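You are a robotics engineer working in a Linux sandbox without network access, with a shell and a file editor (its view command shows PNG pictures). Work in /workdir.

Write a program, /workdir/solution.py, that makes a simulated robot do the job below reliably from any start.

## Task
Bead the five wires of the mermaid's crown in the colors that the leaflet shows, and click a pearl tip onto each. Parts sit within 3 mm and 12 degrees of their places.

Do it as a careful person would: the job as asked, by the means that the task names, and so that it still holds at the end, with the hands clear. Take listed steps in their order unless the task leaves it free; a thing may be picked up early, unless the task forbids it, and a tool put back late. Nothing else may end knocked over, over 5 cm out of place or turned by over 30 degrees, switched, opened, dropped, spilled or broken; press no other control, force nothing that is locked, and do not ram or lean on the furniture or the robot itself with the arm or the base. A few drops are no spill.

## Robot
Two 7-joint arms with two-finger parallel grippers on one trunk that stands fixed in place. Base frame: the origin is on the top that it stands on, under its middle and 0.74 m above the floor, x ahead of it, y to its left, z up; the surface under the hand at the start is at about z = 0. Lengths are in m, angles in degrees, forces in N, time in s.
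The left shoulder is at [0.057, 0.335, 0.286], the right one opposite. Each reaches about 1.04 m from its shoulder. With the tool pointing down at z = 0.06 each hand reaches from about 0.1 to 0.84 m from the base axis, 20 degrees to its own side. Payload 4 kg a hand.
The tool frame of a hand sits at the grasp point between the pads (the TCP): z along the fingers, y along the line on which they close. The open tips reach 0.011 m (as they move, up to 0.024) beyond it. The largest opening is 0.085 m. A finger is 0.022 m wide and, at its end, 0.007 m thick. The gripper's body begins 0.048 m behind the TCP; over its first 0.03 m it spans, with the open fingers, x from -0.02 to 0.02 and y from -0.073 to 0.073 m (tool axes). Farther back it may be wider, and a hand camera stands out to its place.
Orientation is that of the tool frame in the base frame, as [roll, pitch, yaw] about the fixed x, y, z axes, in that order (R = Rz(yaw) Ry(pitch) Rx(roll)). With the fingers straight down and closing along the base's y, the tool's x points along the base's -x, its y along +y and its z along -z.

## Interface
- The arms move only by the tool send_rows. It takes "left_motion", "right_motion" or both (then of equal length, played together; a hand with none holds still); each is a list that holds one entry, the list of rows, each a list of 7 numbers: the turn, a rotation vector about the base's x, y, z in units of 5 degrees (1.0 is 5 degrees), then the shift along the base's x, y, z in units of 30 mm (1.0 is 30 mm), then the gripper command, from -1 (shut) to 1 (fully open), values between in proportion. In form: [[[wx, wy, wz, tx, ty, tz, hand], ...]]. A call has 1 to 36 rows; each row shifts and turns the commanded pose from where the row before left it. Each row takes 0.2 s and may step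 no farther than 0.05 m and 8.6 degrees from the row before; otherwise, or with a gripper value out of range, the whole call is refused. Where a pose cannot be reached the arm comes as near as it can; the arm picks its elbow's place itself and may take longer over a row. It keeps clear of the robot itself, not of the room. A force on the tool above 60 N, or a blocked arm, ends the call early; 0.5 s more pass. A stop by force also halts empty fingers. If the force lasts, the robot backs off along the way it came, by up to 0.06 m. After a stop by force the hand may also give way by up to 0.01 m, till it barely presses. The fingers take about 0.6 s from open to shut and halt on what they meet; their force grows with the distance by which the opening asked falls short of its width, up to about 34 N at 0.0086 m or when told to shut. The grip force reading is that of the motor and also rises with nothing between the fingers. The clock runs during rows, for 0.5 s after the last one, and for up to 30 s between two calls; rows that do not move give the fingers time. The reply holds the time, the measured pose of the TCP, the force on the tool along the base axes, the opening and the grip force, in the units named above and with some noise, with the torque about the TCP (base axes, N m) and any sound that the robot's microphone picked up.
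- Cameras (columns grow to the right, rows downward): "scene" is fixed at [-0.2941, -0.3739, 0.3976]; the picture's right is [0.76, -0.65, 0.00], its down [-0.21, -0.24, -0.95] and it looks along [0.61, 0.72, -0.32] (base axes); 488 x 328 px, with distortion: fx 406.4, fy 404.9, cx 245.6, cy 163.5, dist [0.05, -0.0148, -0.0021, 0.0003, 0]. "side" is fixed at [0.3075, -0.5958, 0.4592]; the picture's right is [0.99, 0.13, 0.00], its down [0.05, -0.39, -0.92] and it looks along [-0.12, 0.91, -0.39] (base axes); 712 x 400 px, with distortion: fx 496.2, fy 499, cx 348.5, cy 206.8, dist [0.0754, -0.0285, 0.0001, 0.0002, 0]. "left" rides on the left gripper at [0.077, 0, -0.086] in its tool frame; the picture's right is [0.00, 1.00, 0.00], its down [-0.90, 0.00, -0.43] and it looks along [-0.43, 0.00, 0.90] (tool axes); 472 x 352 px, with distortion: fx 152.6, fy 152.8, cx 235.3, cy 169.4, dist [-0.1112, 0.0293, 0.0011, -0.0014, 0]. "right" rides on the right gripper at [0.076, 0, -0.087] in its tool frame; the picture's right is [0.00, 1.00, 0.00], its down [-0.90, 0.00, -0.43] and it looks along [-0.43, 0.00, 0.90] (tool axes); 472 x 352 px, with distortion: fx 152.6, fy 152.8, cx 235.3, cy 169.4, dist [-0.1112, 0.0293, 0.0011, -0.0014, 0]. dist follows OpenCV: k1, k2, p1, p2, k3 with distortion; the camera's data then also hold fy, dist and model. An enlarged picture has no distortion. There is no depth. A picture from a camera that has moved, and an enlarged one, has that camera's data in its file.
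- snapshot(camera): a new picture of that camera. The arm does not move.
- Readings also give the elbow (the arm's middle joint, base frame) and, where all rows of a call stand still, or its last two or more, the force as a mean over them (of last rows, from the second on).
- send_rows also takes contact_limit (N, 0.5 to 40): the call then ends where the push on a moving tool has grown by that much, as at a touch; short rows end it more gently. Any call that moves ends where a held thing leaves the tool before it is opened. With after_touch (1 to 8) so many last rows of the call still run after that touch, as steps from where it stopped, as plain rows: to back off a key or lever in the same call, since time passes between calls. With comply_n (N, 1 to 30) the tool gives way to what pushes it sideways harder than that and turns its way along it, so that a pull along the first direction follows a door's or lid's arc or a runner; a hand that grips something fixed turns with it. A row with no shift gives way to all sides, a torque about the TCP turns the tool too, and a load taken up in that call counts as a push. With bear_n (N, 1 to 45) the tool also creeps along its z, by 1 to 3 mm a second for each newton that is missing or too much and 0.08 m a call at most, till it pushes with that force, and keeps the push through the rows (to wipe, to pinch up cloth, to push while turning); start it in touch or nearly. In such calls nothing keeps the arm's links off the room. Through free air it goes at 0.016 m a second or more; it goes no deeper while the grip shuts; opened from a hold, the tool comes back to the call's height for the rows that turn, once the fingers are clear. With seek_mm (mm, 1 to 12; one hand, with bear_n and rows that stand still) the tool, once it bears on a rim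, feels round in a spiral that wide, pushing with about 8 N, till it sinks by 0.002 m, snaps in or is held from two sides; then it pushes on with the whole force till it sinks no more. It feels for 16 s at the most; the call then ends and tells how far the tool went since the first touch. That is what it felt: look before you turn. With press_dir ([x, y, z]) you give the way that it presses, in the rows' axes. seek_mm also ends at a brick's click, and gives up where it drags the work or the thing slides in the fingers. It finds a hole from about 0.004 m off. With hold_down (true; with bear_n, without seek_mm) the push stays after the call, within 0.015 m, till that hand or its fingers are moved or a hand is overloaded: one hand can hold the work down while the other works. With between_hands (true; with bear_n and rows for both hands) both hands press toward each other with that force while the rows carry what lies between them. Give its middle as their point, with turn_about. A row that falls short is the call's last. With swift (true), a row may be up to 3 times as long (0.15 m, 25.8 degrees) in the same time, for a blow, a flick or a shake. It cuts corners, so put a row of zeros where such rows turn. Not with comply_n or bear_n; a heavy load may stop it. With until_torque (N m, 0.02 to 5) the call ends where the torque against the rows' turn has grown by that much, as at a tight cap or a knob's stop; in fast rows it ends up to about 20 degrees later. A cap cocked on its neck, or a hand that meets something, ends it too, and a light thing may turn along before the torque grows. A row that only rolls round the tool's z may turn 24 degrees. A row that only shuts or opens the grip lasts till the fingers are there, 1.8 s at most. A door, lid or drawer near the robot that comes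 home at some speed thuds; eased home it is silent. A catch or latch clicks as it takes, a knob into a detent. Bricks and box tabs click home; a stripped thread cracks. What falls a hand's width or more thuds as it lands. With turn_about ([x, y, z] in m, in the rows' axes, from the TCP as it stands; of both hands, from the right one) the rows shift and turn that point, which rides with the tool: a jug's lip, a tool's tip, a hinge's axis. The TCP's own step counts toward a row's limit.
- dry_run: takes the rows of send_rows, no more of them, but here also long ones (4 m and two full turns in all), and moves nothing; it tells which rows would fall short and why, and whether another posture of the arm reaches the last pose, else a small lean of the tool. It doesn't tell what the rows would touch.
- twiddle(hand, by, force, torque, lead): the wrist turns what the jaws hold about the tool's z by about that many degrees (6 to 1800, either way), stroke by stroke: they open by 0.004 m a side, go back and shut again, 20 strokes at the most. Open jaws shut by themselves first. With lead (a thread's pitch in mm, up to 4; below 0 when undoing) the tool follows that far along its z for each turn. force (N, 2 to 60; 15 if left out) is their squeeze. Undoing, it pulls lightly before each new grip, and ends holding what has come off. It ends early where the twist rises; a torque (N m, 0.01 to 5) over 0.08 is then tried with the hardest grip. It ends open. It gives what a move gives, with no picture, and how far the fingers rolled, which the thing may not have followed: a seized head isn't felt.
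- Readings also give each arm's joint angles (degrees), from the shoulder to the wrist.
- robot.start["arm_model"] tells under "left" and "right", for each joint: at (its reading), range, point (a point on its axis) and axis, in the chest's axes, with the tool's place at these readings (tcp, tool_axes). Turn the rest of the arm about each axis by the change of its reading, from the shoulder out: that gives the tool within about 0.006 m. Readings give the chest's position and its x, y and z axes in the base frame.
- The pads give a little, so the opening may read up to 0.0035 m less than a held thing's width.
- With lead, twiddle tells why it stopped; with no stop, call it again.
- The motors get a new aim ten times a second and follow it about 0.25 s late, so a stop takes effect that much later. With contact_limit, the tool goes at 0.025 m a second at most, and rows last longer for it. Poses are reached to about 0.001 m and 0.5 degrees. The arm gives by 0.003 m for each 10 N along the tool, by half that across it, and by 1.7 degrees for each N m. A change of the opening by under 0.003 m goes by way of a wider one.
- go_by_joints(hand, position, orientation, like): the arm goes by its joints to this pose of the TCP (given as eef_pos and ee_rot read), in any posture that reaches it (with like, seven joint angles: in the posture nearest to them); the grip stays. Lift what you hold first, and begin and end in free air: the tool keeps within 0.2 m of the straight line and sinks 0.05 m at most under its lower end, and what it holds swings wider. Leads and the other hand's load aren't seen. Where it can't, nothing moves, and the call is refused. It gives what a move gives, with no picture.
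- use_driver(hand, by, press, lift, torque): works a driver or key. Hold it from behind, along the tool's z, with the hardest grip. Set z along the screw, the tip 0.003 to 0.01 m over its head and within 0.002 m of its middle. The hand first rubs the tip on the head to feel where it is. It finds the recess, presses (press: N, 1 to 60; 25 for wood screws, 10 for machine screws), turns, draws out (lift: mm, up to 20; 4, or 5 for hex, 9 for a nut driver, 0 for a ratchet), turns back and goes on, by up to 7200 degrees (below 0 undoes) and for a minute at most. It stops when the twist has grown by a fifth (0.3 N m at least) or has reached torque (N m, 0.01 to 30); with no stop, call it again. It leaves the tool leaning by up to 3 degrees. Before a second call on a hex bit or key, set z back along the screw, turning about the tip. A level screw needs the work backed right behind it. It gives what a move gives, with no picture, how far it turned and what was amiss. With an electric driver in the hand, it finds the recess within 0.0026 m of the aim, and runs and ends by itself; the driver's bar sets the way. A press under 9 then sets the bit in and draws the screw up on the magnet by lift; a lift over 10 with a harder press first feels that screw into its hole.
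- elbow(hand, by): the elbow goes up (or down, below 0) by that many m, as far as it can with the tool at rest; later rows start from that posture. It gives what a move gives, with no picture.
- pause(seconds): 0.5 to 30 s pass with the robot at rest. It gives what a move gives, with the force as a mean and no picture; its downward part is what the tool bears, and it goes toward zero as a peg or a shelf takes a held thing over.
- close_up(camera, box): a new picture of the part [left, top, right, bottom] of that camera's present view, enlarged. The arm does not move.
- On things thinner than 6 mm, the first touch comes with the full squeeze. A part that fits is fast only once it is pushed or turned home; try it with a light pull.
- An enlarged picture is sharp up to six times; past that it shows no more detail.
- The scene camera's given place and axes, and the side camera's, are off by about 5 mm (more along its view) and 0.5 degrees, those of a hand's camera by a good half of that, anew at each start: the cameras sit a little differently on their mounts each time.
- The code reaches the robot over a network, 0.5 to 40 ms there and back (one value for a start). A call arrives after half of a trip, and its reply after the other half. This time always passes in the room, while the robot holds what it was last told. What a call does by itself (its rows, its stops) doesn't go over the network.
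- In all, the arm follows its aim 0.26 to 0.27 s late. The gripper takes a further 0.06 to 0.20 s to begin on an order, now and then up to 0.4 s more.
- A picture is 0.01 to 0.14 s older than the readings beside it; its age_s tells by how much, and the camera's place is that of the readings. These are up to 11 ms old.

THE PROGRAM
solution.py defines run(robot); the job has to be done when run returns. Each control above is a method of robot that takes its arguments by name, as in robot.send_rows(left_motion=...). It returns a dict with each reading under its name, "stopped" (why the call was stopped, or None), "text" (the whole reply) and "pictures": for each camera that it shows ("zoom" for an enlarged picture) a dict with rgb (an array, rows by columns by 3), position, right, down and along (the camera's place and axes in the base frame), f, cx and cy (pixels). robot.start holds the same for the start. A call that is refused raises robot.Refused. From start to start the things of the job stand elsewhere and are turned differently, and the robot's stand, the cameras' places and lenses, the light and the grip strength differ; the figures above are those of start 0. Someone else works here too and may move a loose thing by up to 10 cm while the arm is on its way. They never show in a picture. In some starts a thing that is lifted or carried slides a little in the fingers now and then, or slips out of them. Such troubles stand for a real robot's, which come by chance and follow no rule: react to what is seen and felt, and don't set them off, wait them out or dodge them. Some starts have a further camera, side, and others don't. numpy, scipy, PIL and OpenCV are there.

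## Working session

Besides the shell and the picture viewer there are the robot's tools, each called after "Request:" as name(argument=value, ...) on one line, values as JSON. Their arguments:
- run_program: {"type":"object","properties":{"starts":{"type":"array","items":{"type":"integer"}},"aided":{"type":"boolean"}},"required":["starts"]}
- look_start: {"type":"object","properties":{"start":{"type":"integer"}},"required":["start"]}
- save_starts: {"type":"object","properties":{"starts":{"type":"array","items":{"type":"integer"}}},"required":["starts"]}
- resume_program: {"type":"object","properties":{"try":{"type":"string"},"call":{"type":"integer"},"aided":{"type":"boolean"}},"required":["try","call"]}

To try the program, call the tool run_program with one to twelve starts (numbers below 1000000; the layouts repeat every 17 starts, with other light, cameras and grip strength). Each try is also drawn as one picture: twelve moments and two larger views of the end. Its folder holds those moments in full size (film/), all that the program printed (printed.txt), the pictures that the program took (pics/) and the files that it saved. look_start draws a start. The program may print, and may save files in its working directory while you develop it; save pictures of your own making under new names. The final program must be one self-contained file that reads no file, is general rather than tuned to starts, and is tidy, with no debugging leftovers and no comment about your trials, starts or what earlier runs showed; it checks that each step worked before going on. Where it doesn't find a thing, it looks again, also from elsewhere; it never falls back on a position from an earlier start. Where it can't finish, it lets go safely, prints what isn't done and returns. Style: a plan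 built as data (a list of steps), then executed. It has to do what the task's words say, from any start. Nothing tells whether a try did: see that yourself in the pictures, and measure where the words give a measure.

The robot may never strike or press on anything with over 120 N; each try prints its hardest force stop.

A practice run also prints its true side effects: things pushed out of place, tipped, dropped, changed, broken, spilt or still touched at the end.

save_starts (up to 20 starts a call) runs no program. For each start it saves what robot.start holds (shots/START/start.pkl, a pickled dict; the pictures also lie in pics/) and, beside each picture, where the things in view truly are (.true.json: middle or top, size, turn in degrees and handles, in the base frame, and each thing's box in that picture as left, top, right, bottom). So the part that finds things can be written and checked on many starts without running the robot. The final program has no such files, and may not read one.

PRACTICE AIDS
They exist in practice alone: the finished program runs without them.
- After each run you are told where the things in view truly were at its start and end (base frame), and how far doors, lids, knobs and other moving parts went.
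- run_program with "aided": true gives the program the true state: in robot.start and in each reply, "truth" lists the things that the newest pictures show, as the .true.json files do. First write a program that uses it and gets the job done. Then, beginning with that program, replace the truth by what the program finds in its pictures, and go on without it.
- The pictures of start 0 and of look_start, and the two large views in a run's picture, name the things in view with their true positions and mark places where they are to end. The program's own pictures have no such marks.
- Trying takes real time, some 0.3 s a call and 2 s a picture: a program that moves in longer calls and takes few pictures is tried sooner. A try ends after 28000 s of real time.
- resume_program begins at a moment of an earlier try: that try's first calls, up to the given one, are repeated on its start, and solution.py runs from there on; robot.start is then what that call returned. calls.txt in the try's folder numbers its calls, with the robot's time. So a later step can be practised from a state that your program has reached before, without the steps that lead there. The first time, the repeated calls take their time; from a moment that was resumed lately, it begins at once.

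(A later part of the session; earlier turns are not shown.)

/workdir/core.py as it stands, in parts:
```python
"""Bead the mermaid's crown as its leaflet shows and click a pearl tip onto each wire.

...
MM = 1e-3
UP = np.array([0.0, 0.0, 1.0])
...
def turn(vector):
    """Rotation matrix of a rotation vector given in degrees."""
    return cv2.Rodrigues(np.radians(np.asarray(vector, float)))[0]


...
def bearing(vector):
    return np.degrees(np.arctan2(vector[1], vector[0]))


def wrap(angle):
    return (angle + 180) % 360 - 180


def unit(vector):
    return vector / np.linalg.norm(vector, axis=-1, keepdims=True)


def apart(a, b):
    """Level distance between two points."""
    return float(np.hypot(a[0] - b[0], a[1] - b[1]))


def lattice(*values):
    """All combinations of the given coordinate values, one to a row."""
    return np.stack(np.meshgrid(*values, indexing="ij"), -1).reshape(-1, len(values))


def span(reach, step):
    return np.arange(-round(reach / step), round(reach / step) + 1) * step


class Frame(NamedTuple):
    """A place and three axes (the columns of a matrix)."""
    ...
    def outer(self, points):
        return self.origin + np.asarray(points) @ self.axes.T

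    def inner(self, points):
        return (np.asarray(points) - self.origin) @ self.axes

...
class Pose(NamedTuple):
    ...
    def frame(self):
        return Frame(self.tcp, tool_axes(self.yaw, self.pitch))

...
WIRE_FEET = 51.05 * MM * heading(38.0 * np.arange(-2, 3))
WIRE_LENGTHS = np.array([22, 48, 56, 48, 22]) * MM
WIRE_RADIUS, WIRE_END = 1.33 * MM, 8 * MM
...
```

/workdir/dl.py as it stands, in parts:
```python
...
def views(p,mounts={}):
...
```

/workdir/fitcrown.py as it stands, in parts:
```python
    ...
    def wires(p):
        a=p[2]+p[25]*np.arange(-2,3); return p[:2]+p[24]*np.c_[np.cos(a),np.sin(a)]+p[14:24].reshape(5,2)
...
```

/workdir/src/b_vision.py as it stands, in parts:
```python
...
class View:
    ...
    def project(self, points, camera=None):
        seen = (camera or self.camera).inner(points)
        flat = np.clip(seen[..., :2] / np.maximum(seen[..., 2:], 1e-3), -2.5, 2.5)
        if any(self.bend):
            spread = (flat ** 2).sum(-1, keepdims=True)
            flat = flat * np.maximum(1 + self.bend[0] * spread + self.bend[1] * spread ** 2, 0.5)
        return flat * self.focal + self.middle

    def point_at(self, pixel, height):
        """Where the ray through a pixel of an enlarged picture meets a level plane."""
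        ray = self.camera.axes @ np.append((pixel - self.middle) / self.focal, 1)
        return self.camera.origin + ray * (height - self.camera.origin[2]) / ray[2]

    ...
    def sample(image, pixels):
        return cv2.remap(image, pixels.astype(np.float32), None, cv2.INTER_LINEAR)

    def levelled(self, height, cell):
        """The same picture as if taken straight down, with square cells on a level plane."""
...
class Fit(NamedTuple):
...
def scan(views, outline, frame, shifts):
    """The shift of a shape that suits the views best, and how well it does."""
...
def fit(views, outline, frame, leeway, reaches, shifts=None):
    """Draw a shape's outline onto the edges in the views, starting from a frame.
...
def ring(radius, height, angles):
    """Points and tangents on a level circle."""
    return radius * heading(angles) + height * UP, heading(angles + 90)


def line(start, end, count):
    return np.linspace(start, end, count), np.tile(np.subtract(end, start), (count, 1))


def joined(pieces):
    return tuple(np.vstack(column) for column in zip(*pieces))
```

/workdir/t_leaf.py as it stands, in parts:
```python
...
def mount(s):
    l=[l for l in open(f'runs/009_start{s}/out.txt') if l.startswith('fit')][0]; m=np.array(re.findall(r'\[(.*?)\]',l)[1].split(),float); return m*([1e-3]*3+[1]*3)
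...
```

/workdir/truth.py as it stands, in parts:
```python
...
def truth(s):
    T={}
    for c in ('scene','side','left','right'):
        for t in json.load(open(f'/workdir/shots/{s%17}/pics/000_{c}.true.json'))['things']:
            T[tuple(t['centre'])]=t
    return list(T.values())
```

View /workdir/v/a.png

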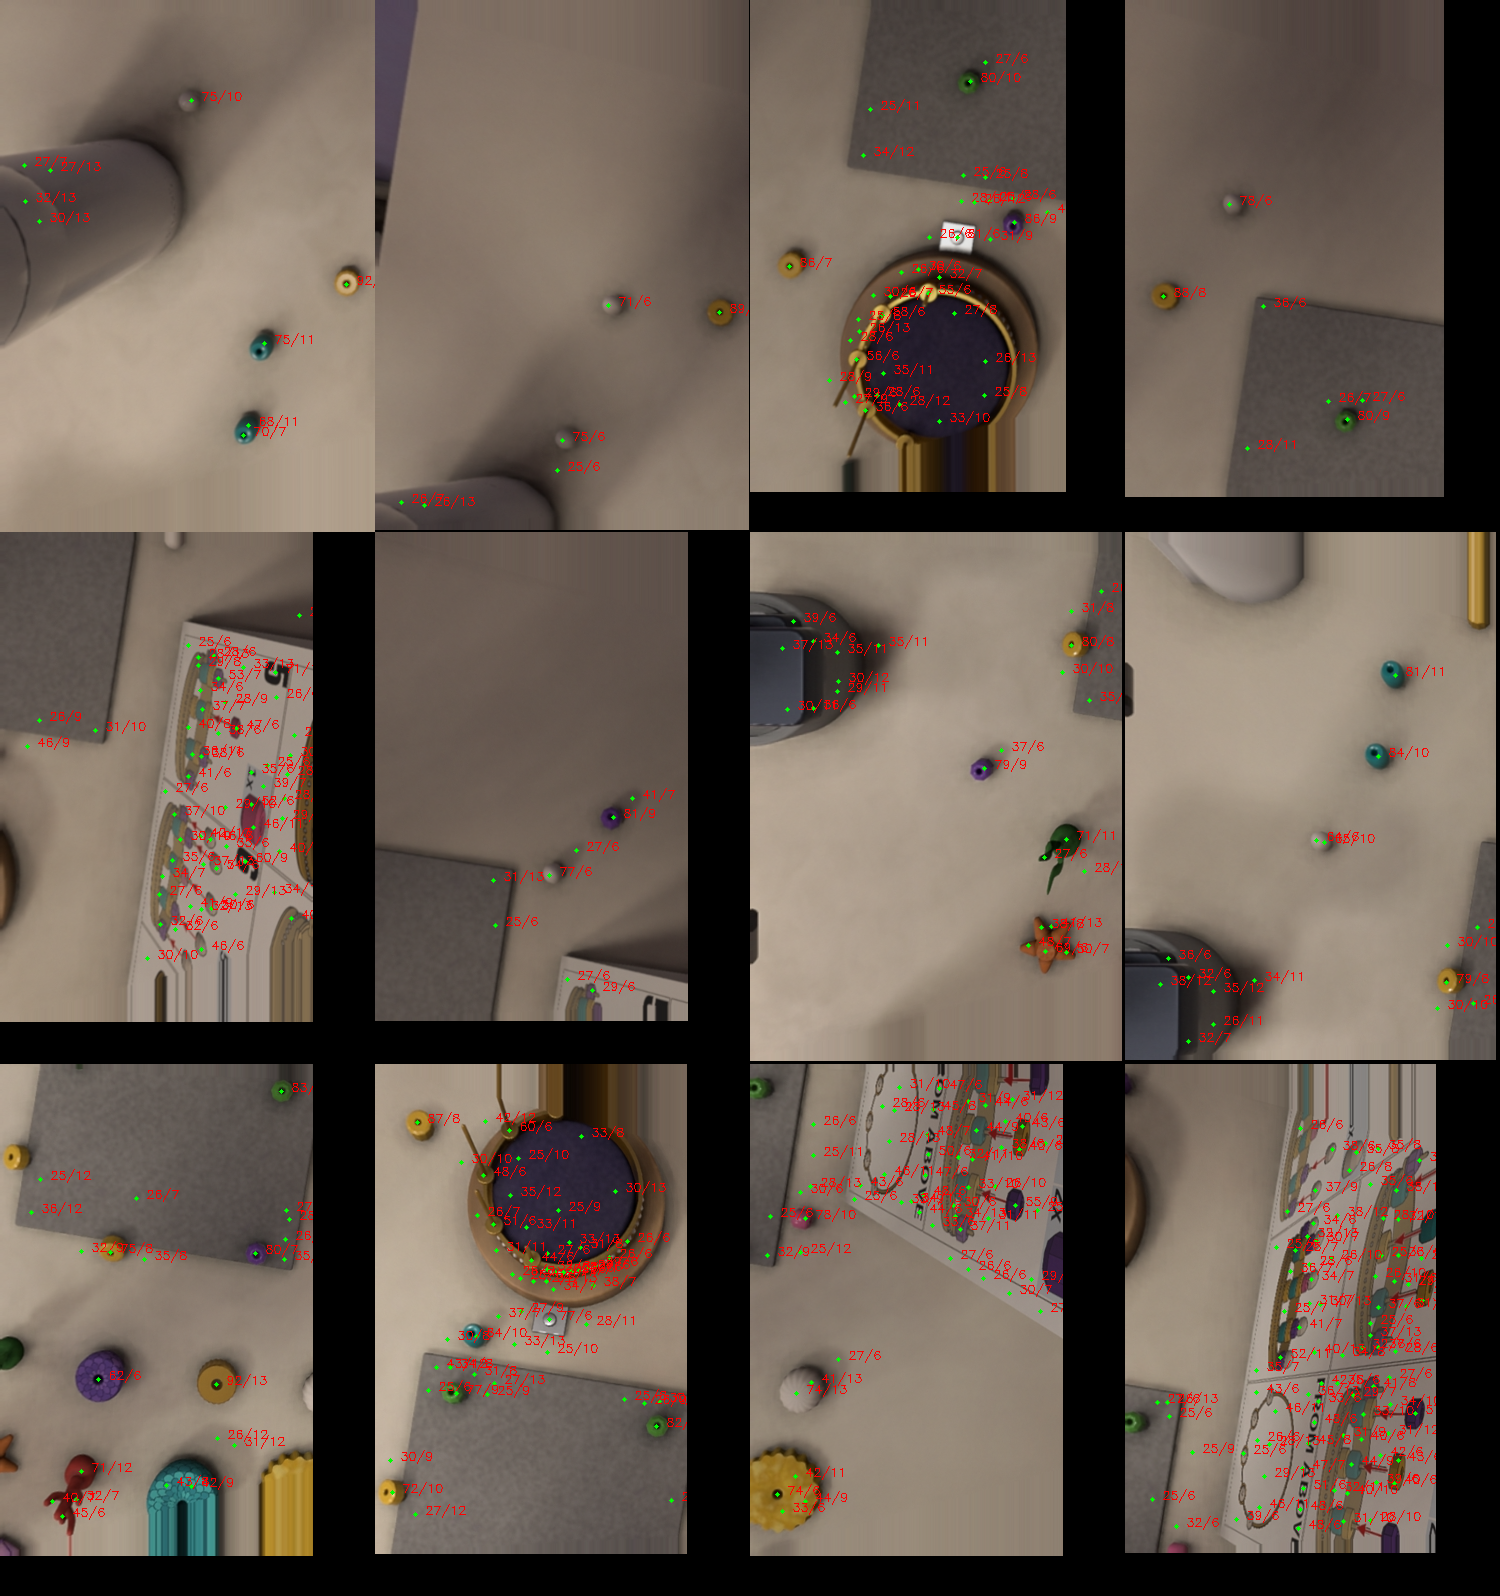

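```bash
cd /workdir && cat > src/d_things.py <<'EOF'

# ---------------------------------------------------------------- beads and pearl tips
# A part's frame lies in its middle, with z along its hole and towards a tip's point.

class Kind:
    """A sort of part: its hue and its shape, given as rings of (radius, height) in mm."""

    def __init__(self, name, hue, facets, rings, two_ended=True):
        self.name, self.hue, self.facets, self.two_ended = name, hue, facets, two_ended
        rings = np.array(rings + [(r, -z) for r, z in rings if two_ended]) * MM
        self.corners = np.vstack([ring(r, z, np.arange(facets) * 360 / facets)[0] for r, z in rings])
        self.radius, self.height = rings[:, 0].max(), np.ptp(rings[:, 1])

    def outline(self, eye):
        towards = unit(eye)
        across = unit(np.cross(towards, np.eye(3)[np.argmin(abs(towards))]))
        rays = self.corners - eye
        flat = rays @ np.column_stack([across, np.cross(towards, across)]) / (rays @ towards)[:, None]
        order = cv2.convexHull(flat.astype(np.float32), returnPoints=False)[:, 0]
        order = np.append(order, order[0])
        length = np.append(0, np.cumsum(np.linalg.norm(np.diff(flat[order], axis=0), axis=1)))
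        marks, hull = (np.arange(64) + 0.5) / 64 * length[-1], self.corners[order]
        pieces = [(np.column_stack([np.interp(marks, length, column) for column in hull.T]),
                   np.diff(hull, axis=0)[np.searchsorted(length, marks) - 1])]
        if towards[2] < -0.5 or (towards[2] > 0.5 and self.two_ended):
            mouth = np.sign(towards[2]) * (self.height / 2 - 0.6 * MM)
            pieces.append(ring(2.3 * MM, mouth, np.arange(0, 360, 30.0)))
        return joined(pieces)

    def spins(self):
        """The turns about its hole that are worth telling apart."""
        return (0, 180 / self.facets) if self.facets < 20 else (0,)

    def extent(self, axes, direction):
        """How far the part reaches from its middle in a direction."""
        return float(np.max(self.corners @ (axes.T @ direction)))


BEADS = [Kind("purple bead", 263, 8, [(5, 7), (7.5, 4.05)]),
         Kind("teal bead", 189, 32, [(5.85, 8), (7.3, 5.5), (7.95, 3), (8, 0.5)]),
         Kind("yellow bead", 45, 12, [(6.8, 5), (9, 4.05)]),
         Kind("pink bead", 325, 32, [(4.5, 6), (5.95, 5.2), (6.9, 4), (7, 2)]),
         Kind("green bead", 115, 32, [(4.5, 6), (5.95, 5.2), (6.9, 4), (7, 2)])]
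PEARL_TIP = Kind("pearl tip", None, 32, [(5, -9), (6.6, -7), (6.85, -4), (6.9, -1), (6.2, 2),
                                         (5.05, 5), (2.5, 7.6), (0.4, 9)], two_ended=False)
MAT_HEIGHT = 5 * MM


@dataclass(eq=False)
class Part:
    kind: Kind
    frame: Frame
    score: float
    measured: bool = False

    @property
    def tilt(self):
        rise = self.frame.axes[2, 2]
        return np.degrees(np.arccos(min(abs(rise) if self.kind.two_ended else rise, 1)))

    @property
    def underside(self):
        return self.frame.origin[2] - self.kind.extent(self.frame.axes, -UP)


def hue_and_depth(rgb, white):
    """Hue in degrees and saturation from 0 to 1, once the camera's colour cast is taken out."""
    hsv = cv2.cvtColor((rgb / white).astype(np.float32).reshape(-1, 1, 3), cv2.COLOR_RGB2HSV)
    return hsv[:, 0, 0].reshape(rgb.shape[:-1]), hsv[:, 0, 1].reshape(rgb.shape[:-1])


def white_of(view):
    pixels = view.rgb.reshape(-1, 3).astype(float)
    return np.median(pixels[pixels.sum(1) >= np.percentile(pixels.sum(1), 70)], axis=0)


def kind_by_colour(view, middle, white):
    """The sort of part that has the colour seen round a point, or None."""
    spots = middle + lattice(span(4 * MM, MM), span(4 * MM, MM), [0.0]) @ view.camera.axes.T
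    colours = view.sample(view.rgb, view.project(spots)[None])[0] / white
    deepest = np.argsort(np.ptp(colours, axis=1))[len(colours) // 2:]
    hue, depth = hue_and_depth(colours[deepest].mean(0), 1.0)
    if depth < 0.2:
        return PEARL_TIP
    return next((kind for kind in BEADS if abs(wrap(hue - kind.hue)) < 17), None)


def settle_part(views, kind, middle, axes, reach, rises, leeway):
    """Fit a part in a given attitude, searched for within a reach of a point."""
    step = 3 * np.linalg.norm(middle - views[0].camera.origin) / views[0].focal[0]
    step = min(step, MM)
    shift, _ = scan(views, kind.outline, Frame(middle, axes),
                    lattice(span(reach, step), span(reach, step), rises))
    fits = (fit(views, kind.outline, Frame(middle + shift, axes @ turn([0, 0, spin])), leeway,
                np.array([1.0, 0.75, 0.6, 0.5]) * max(2.5, 0.9 * MM * 3 / step))
            for spin in kind.spins())
    best = max(fits, key=lambda found: found.score)
    return Part(kind, best.frame, best.score)


def spot_parts(view, white, usable):
    """The parts in a picture taken from above.  usable tells which points of it may be trusted."""
    cell = 0.7 * MM
    plan, shown = view.levelled(8 * MM, cell)
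    across, down = np.meshgrid(span(11 * MM, cell), span(11 * MM, cell))
    weight = np.exp(-((np.hypot(across, down) - 7.5 * MM) / (1.2 * MM)) ** 2)
    twice = 2 * np.arctan2(down, across)
    roundness = sum(cv2.filter2D(plan.grain[..., index], -1, weight * wave(twice) / weight.sum())
                    for index, wave in enumerate((np.cos, np.sin)))
    inside = cv2.erode(shown.astype(np.uint8), np.ones((25, 25)), borderValue=0) > 0
    peaks = (roundness == cv2.dilate(roundness, np.ones((21, 21)))) & (roundness > 0.45) & inside
    parts = []
    for row, column in np.argwhere(peaks):
        middle = plan.point_at(np.array([column, row]), 8 * MM)
        kind = kind_by_colour(view, middle, white)
        if kind and usable(middle):
            part = settle_part([view], kind, middle, np.eye(3), 4 * MM, [0.0], [2 * MM, 2 * MM, 0, 0, 0, 0])
            if kind_by_colour(view, part.frame.origin, white) is kind:
                parts.append(part)
    return parts


# ---------------------------------------------------------------- the leaflet and the wall
# The leaflet's frame lies in the middle of its lower edge, x to its right and y up the page.

PAGE_HALF, PAGE_HEIGHT, PAGE_SLOPE = 0.212, 0.303, 60.0
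PANEL, PANEL_CORNER = np.array([0.1015, 0.1313]), np.array([-0.203, 0.0084])
BEAD_PANELS = [(1, 1), (2, 1), (3, 1), (0, 0)]


def leaflet_outline(_eye):
    left, bottom = PANEL_CORNER
    top = bottom + 2 * PANEL[1]
    uprights = [(x, 0, PAGE_HEIGHT) for x in (-PAGE_HALF, PAGE_HALF)]
    uprights += [(left + k * PANEL[0], bottom, top) for k in range(5)]
    return joined([line((x, low, 0), (x, high, 0), 14) for x, low, high in uprights]
                  + [line((left, y, 0), (-left, y, 0), 20)
                     for y in (0, bottom + PANEL[1], top, PAGE_HEIGHT)])


def find_leaflet(view, crown):
    """The leaflet that leans behind the crown."""
    def leaning(yaw, origin):
        return Frame(origin, turn([0, 0, yaw - 90]) @ turn([PAGE_SLOPE, 0, 0]))

    start = np.array([crown[0] + 0.18, crown[1], 2 * MM])
    shifts = lattice(span(0.09, 4 * MM), span(0.16, 4 * MM), [0.0])
    trials = {yaw: scan([view], leaflet_outline, leaning(yaw, start), shifts) for yaw in span(24, 1.5)}
    yaw = max(trials, key=lambda yaw: trials[yaw][1])
    return fit([view], leaflet_outline, leaning(yaw, start + trials[yaw][0]),
               [5 * MM] * 3 + [1.0] * 3, (5, 4, 3, 2))


def panel_points(leaflet, panel, step):
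    """The points of a panel's drawing, below its list of parts, as rows of an upright picture."""
    across, up = np.meshgrid(np.arange(0, PANEL[0], step), np.arange(0.1, 0.01, -step))
    corner = PANEL_CORNER + PANEL * panel
    return leaflet.outer(np.dstack([corner[0] + across, corner[1] + up, np.zeros_like(up)]))


def new_beads(view, leaflet, panel):
    """The beads that a panel draws in full colour, as (distance from its left edge, kind)."""
    step = 0.5 * MM
    drawing = view.sample(view.rgb, view.project(panel_points(leaflet, panel, step)))
    hue, depth = hue_and_depth(drawing, np.percentile(drawing, 75, axis=(0, 1)))
    beads = []
    for kind in BEADS:
        inked = ((abs(wrap(hue - kind.hue)) < 20) & (depth > 0.5)).astype(np.uint8)
        solid = cv2.morphologyEx(inked, cv2.MORPH_OPEN, np.ones((9, 9), np.uint8))
        _, _, sizes, middles = cv2.connectedComponentsWithStats(solid)
        beads += [(middle[0] * step, kind) for size, middle in zip(sizes[1:], middles[1:])
                  if size[cv2.CC_STAT_AREA] * step ** 2 > (6 * MM) ** 2]
    return sorted(beads, key=lambda bead: bead[0])


def read_pattern(layers):
    """(wire, kind) in the leaflet's order, or None if the beads read do not fill the wires."""
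    columns = np.array([place for place, _ in layers[0]])
    if len(columns) != len(WIRE_FEET):
        return None
    pattern = [(int(np.argmin(abs(columns - place))), kind) for layer in layers for place, kind in layer]
    heights = [sum(kind.height for on, kind in pattern if on == wire) for wire in range(len(columns))]
    return pattern if np.all(abs(WIRE_LENGTHS - WIRE_END - heights) < 3 * MM) else None


def find_wall(views, crown):
    """The long straight edge where the table ends on the left, as a frame with y into the wall."""
    start = np.array([crown[0], crown[1], 0.0])
    shifts = lattice([0.0], np.arange(0.35, 0.8, 3 * MM), [0.0])
    trials = {yaw: scan(views, lambda _eye: line((-0.25, 0, 0), (0.3, 0, 0), 60),
                        Frame(start, turn([0, 0, yaw])), shifts) for yaw in span(20, 0.5)}
    yaw = max(trials, key=lambda yaw: trials[yaw][1])
    return Fit(Frame(start + trials[yaw][0], turn([0, 0, yaw])), trials[yaw][1], None)

EOF
cat src/a_head.py src/b_vision.py src/c_crown.py src/d_things.py src/e_arm.py > core.py; cat > t_det.py <<'EOF'
from t_leaf import *
from truth import truth
import collections,time
st=collections.defaultdict(list); fp=[]
for s in (0,1,3,4,5,6,7,9,14,15):
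    V,A,C=views(f'runs/009_start{s}',{'left':mount(s)}); T=[v for v in V if 4<v.zoom<4.4 and v.pose.z>0.3 and abs(v.pose.pitch)<5]
    c=np.array(re.findall(r'\[(.*?)\]',[l for l in open(f'runs/009_start{s}/out.txt') if l.startswith('fit')][0])[0].split(),float)*1e-3
    t0=time.time(); LF=find_leaflet(V[10],c); t1=time.time(); W=find_wall([V[10]],c); W0=find_wall([A['left'].wide_view],c)
    lay=[new_beads(V[8],LF.frame,p) for p in BEAD_PANELS]; pat=read_pattern(lay)
    print(s,'leaf',(LF.frame.origin-c)[:2],round(bearing(LF.frame.axes[:,1]),1),round(LF.score,2),round(t1-t0,1),'wall',[(round(w.frame.origin[1]-c[1],3).item(),round(bearing(w.frame.axes[:,0])),round(float(w.score),2)) for w in (W,W0)],''.join(f'{w}{k.name[:2]}' for w,k in pat) if pat else [[(round(x*1e3),k.name[:2]) for x,k in l] for l in lay])
    for v in T:
        def usable(p):
            e=LF.frame.inner(v.camera.origin); q=LF.frame.inner(p); h=e+(q-e)*e[2]/(e[2]-q[2])
            return not(q[2]<0.005 and abs(h[0])<PAGE_HALF+0.005 and h[1]<PAGE_HEIGHT) and apart(p,c)>0.066
        for p in spot_parts(v,white_of(A[v.side].wide_view),usable):
            d=[(apart(p.frame.origin,t['centre']),t['name'],t['tilt']) for t in truth(s)]; d=min(d)
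            if d[0]<0.01 and d[1]==p.kind.name: st[d[1]+v.side+str(d[2]>10)].append((p.score,d[0]*1e3))
            else: fp.append((p.kind.name[:4],round(p.score,2),s,tuple(np.round((p.frame.origin-c)[:2]*1e3).astype(int).tolist()),d[1] if d[0]<0.01 else ''))
for n,a in sorted(st.items()): a=np.array(a); print(n,len(a),np.percentile(a[:,0],[0,10,50,100]).round(2),np.percentile(a[:,1],[50,100]).round(1))
print('green',np.percentile([f[1] for f in fp if f[0]=='gree'],[0,10,25,50,100]),sorted(f[1:4] for f in fp if f[0]=='gree')[:8])
print(sorted(f for f in fp if f[0]!='gree' and f[1]>0.25))
EOF
python3 t_det.py
```

```text
0 leaf [ 0.1586 -0.0249] -9.5 0.65 4.5 wall [(0.509, -12, 0.91), (0.515, -16, 0.39)] [[(20, 'te'), (44, 'ye'), (71, 'te')], [(21, 'ye'), (45, 'te'), (72, 'ye')], [(45, 'ye')], []]
1 leaf [ 0.1585 -0.0255] -8.8 0.63 3.2 wall [(0.503, -9, 0.98), (0.509, -15, 0.63)] [[(19, 'te'), (43, 'ye'), (70, 'te')], [(20, 'ye'), (44, 'te'), (71, 'ye')], [(46, 'ye')], []]
3 leaf [ 0.1583 -0.0251] -9.3 0.57 3.1 wall [(0.506, -10, 0.98), (0.515, -15, 0.6)] [[(20, 'te'), (44, 'ye'), (70, 'te')], [(20, 'ye'), (44, 'te'), (71, 'ye')], [(45, 'ye')], []]
4 leaf [ 0.1592 -0.0218] -9.0 0.6 3.8 wall [(0.506, -10, 0.97), (0.491, -13, 0.63)] [[(25, 'te'), (48, 'ye'), (76, 'te')], [(25, 'ye'), (49, 'te'), (76, 'ye')], [(49, 'ye')], []]
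5 leaf [ 0.1516 -0.0352] -10.4 0.57 3.4 wall [(0.506, -11, 0.91), (0.5, -15, 0.61)] [[(24, 'te'), (48, 'ye'), (75, 'te')], [(25, 'ye'), (49, 'te'), (75, 'ye')], [(48, 'ye')], []]
6 leaf [ 0.1596 -0.0423] -8.4 0.6 3.2 wall [(0.509, -12, 0.9), (0.512, -16, 0.54)] [[(26, 'te'), (50, 'ye'), (77, 'te')], [(28, 'ye'), (52, 'te'), (79, 'ye')], [(53, 'ye')], []]
7 leaf [ 0.1588 -0.0258] -9.3 0.66 5.1 wall [(0.503, -10, 0.98), (0.503, -14, 0.36)] [[(20, 'te'), (44, 'ye'), (71, 'te')], [(20, 'ye'), (44, 'te'), (71, 'ye')], [(45, 'ye')], []]
9 leaf [ 0.1583 -0.0263] -9.0 0.55 4.5 wall [(0.503, -10, 0.96), (0.518, -16, 0.52)] [[(19, 'te'), (43, 'ye'), (70, 'te')], [(20, 'ye'), (44, 'te'), (71, 'ye')], [(45, 'ye')], []]
14 leaf [ 0.1583 -0.0249] -9.2 0.64 3.7 wall [(0.506, -11, 0.92), (0.506, -15, 0.59)] [[(19, 'te'), (43, 'ye'), (70, 'te')], [(20, 'ye'), (45, 'te'), (71, 'ye')], [(46, 'ye')], []]
15 leaf [ 0.1557 -0.0537] -6.6 0.64 3.4 wall [(0.509, -11, 0.93), (0.506, -15, 0.67)] [[(25, 'te'), (49, 'ye'), (76, 'te')], [(26, 'ye'), (50, 'te'), (77, 'ye')], [(52, 'ye')], []]
pearl tipleftFalse 41 [0.25 0.27 0.39 0.86] [3.6 8.6]
pearl tipleftTrue 1 [0.53 0.53 0.53 0.53] [0.5 0.5]
pearl tiprightFalse 14 [0.18 0.21 0.45 0.91] [4.2 9.4]
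pearl tiprightTrue 1 [0.42 0.42 0.42 0.42] [1.9 1.9]
pink beadleftFalse 5 [0.75 0.76 0.85 0.89] [0.7 1.9]
pink beadrightFalse 6 [0.58 0.64 0.76 0.88] [3.2 4.3]
pink beadrightTrue 1 [0.48 0.48 0.48 0.48] [2.3 2.3]
purple beadleftFalse 31 [0.32 0.66 0.76 0.89] [1.  9.8]
purple beadleftTrue 1 [0.54 0.54 0.54 0.54] [0.6 0.6]
purple beadrightFalse 26 [0.59 0.7  0.78 0.91] [3.7 7.8]
teal beadleftFalse 30 [0.43 0.55 0.78 0.84] [1.  3.5]
teal beadleftTrue 2 [0.47 0.48 0.53 0.59] [2.1 2.4]
teal beadrightFalse 13 [0.55 0.64 0.75 0.9 ] [2.9 7.8]
yellow beadleftFalse 28 [0.64 0.7  0.79 0.89] [1.3 3.8]
yellow beadleftTrue 3 [0.27 0.33 0.57 0.61] [1.1 1.1]
yellow beadrightFalse 25 [0.13 0.66 0.81 0.94] [4.3 7.4]
yellow beadrightTrue 3 [0.42 0.47 0.66 0.67] [1.7 1.8]
green [0.33  0.64  0.71  0.795 0.85 ] [(0.33, 7, (-134, -327)), (0.38, 3, (75, -153)), (0.39, 4, (-130, -332)), (0.39, 5, (-122, -339)), (0.46, 3, (74, -153)), (0.66, 4, (-77, -127)), (0.66, 15, (-78, -127)), (0.67, 5, (65, -155))]
[('pear', 0.26, 6, (11, 78), ''), ('pear', 0.26, 9, (-9, -80), ''), ('pear', 0.27, 5, (-7, -81), ''), ('pear', 0.27, 9, (178, 240), ''), ('pear', 0.28, 0, (14, 79), ''), ('pear', 0.28, 6, (65, -272), ''), ('pear', 0.28, 15, (85, -363), ''), ('pear', 0.29, 3, (-11, -77), ''), ('pear', 0.29, 4, (86, -363), ''), ('pear', 0.29, 6, (-347, -8), ''), ('pear', 0.29, 15, (-9, -75), ''), ('pear', 0.3, 7, (83, -362), ''), ('pear', 0.31, 3, (-118, -79), ''), ('pear', 0.32, 15, (13, 78), ''), ('pear', 0.34, 1, (86, -366), ''), ('pear', 0.34, 4, (-11, -72), ''), ('pear', 0.34, 5, (13, 78), ''), ('pear', 0.34, 7, (14, 79), ''), ('pear', 0.37, 3, (13, 80), ''), ('pear', 0.37, 4, (12, 78), ''), ('pear', 0.37, 5, (181, 226), ''), ('pear', 0.37, 9, (13, 80), ''), ('pear', 0.39, 1, (-52, 200), ''), ('pear', 0.4, 4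, (-195, 39), ''), ('pear', 0.4, 6, (-193, 33), ''), ('pear', 0.42, 1, (-52, 200), ''), ('pear', 0.42, 7, (-13, -78), ''), ('pear', 0.42, 7, (99, 164), ''), ('pear', 0.43, 7, (99, 164), ''), ('pear', 0.44, 4, (-194, 40), ''), ('pear', 0.5, 0, (-66, 372), ''), ('pear', 0.64, 6, (-193, 32), ''), ('pear', 0.72, 15, (25, 303), ''), ('pear', 0.78, 14, (22, 248), ''), ('yell', 0.29, 6, (18, -356), ''), ('yell', 0.3, 1, (23, -353), ''), ('yell', 0.31, 14, (19, -353), ''), ('yell', 0.34, 4, (25, -356), '')]
```

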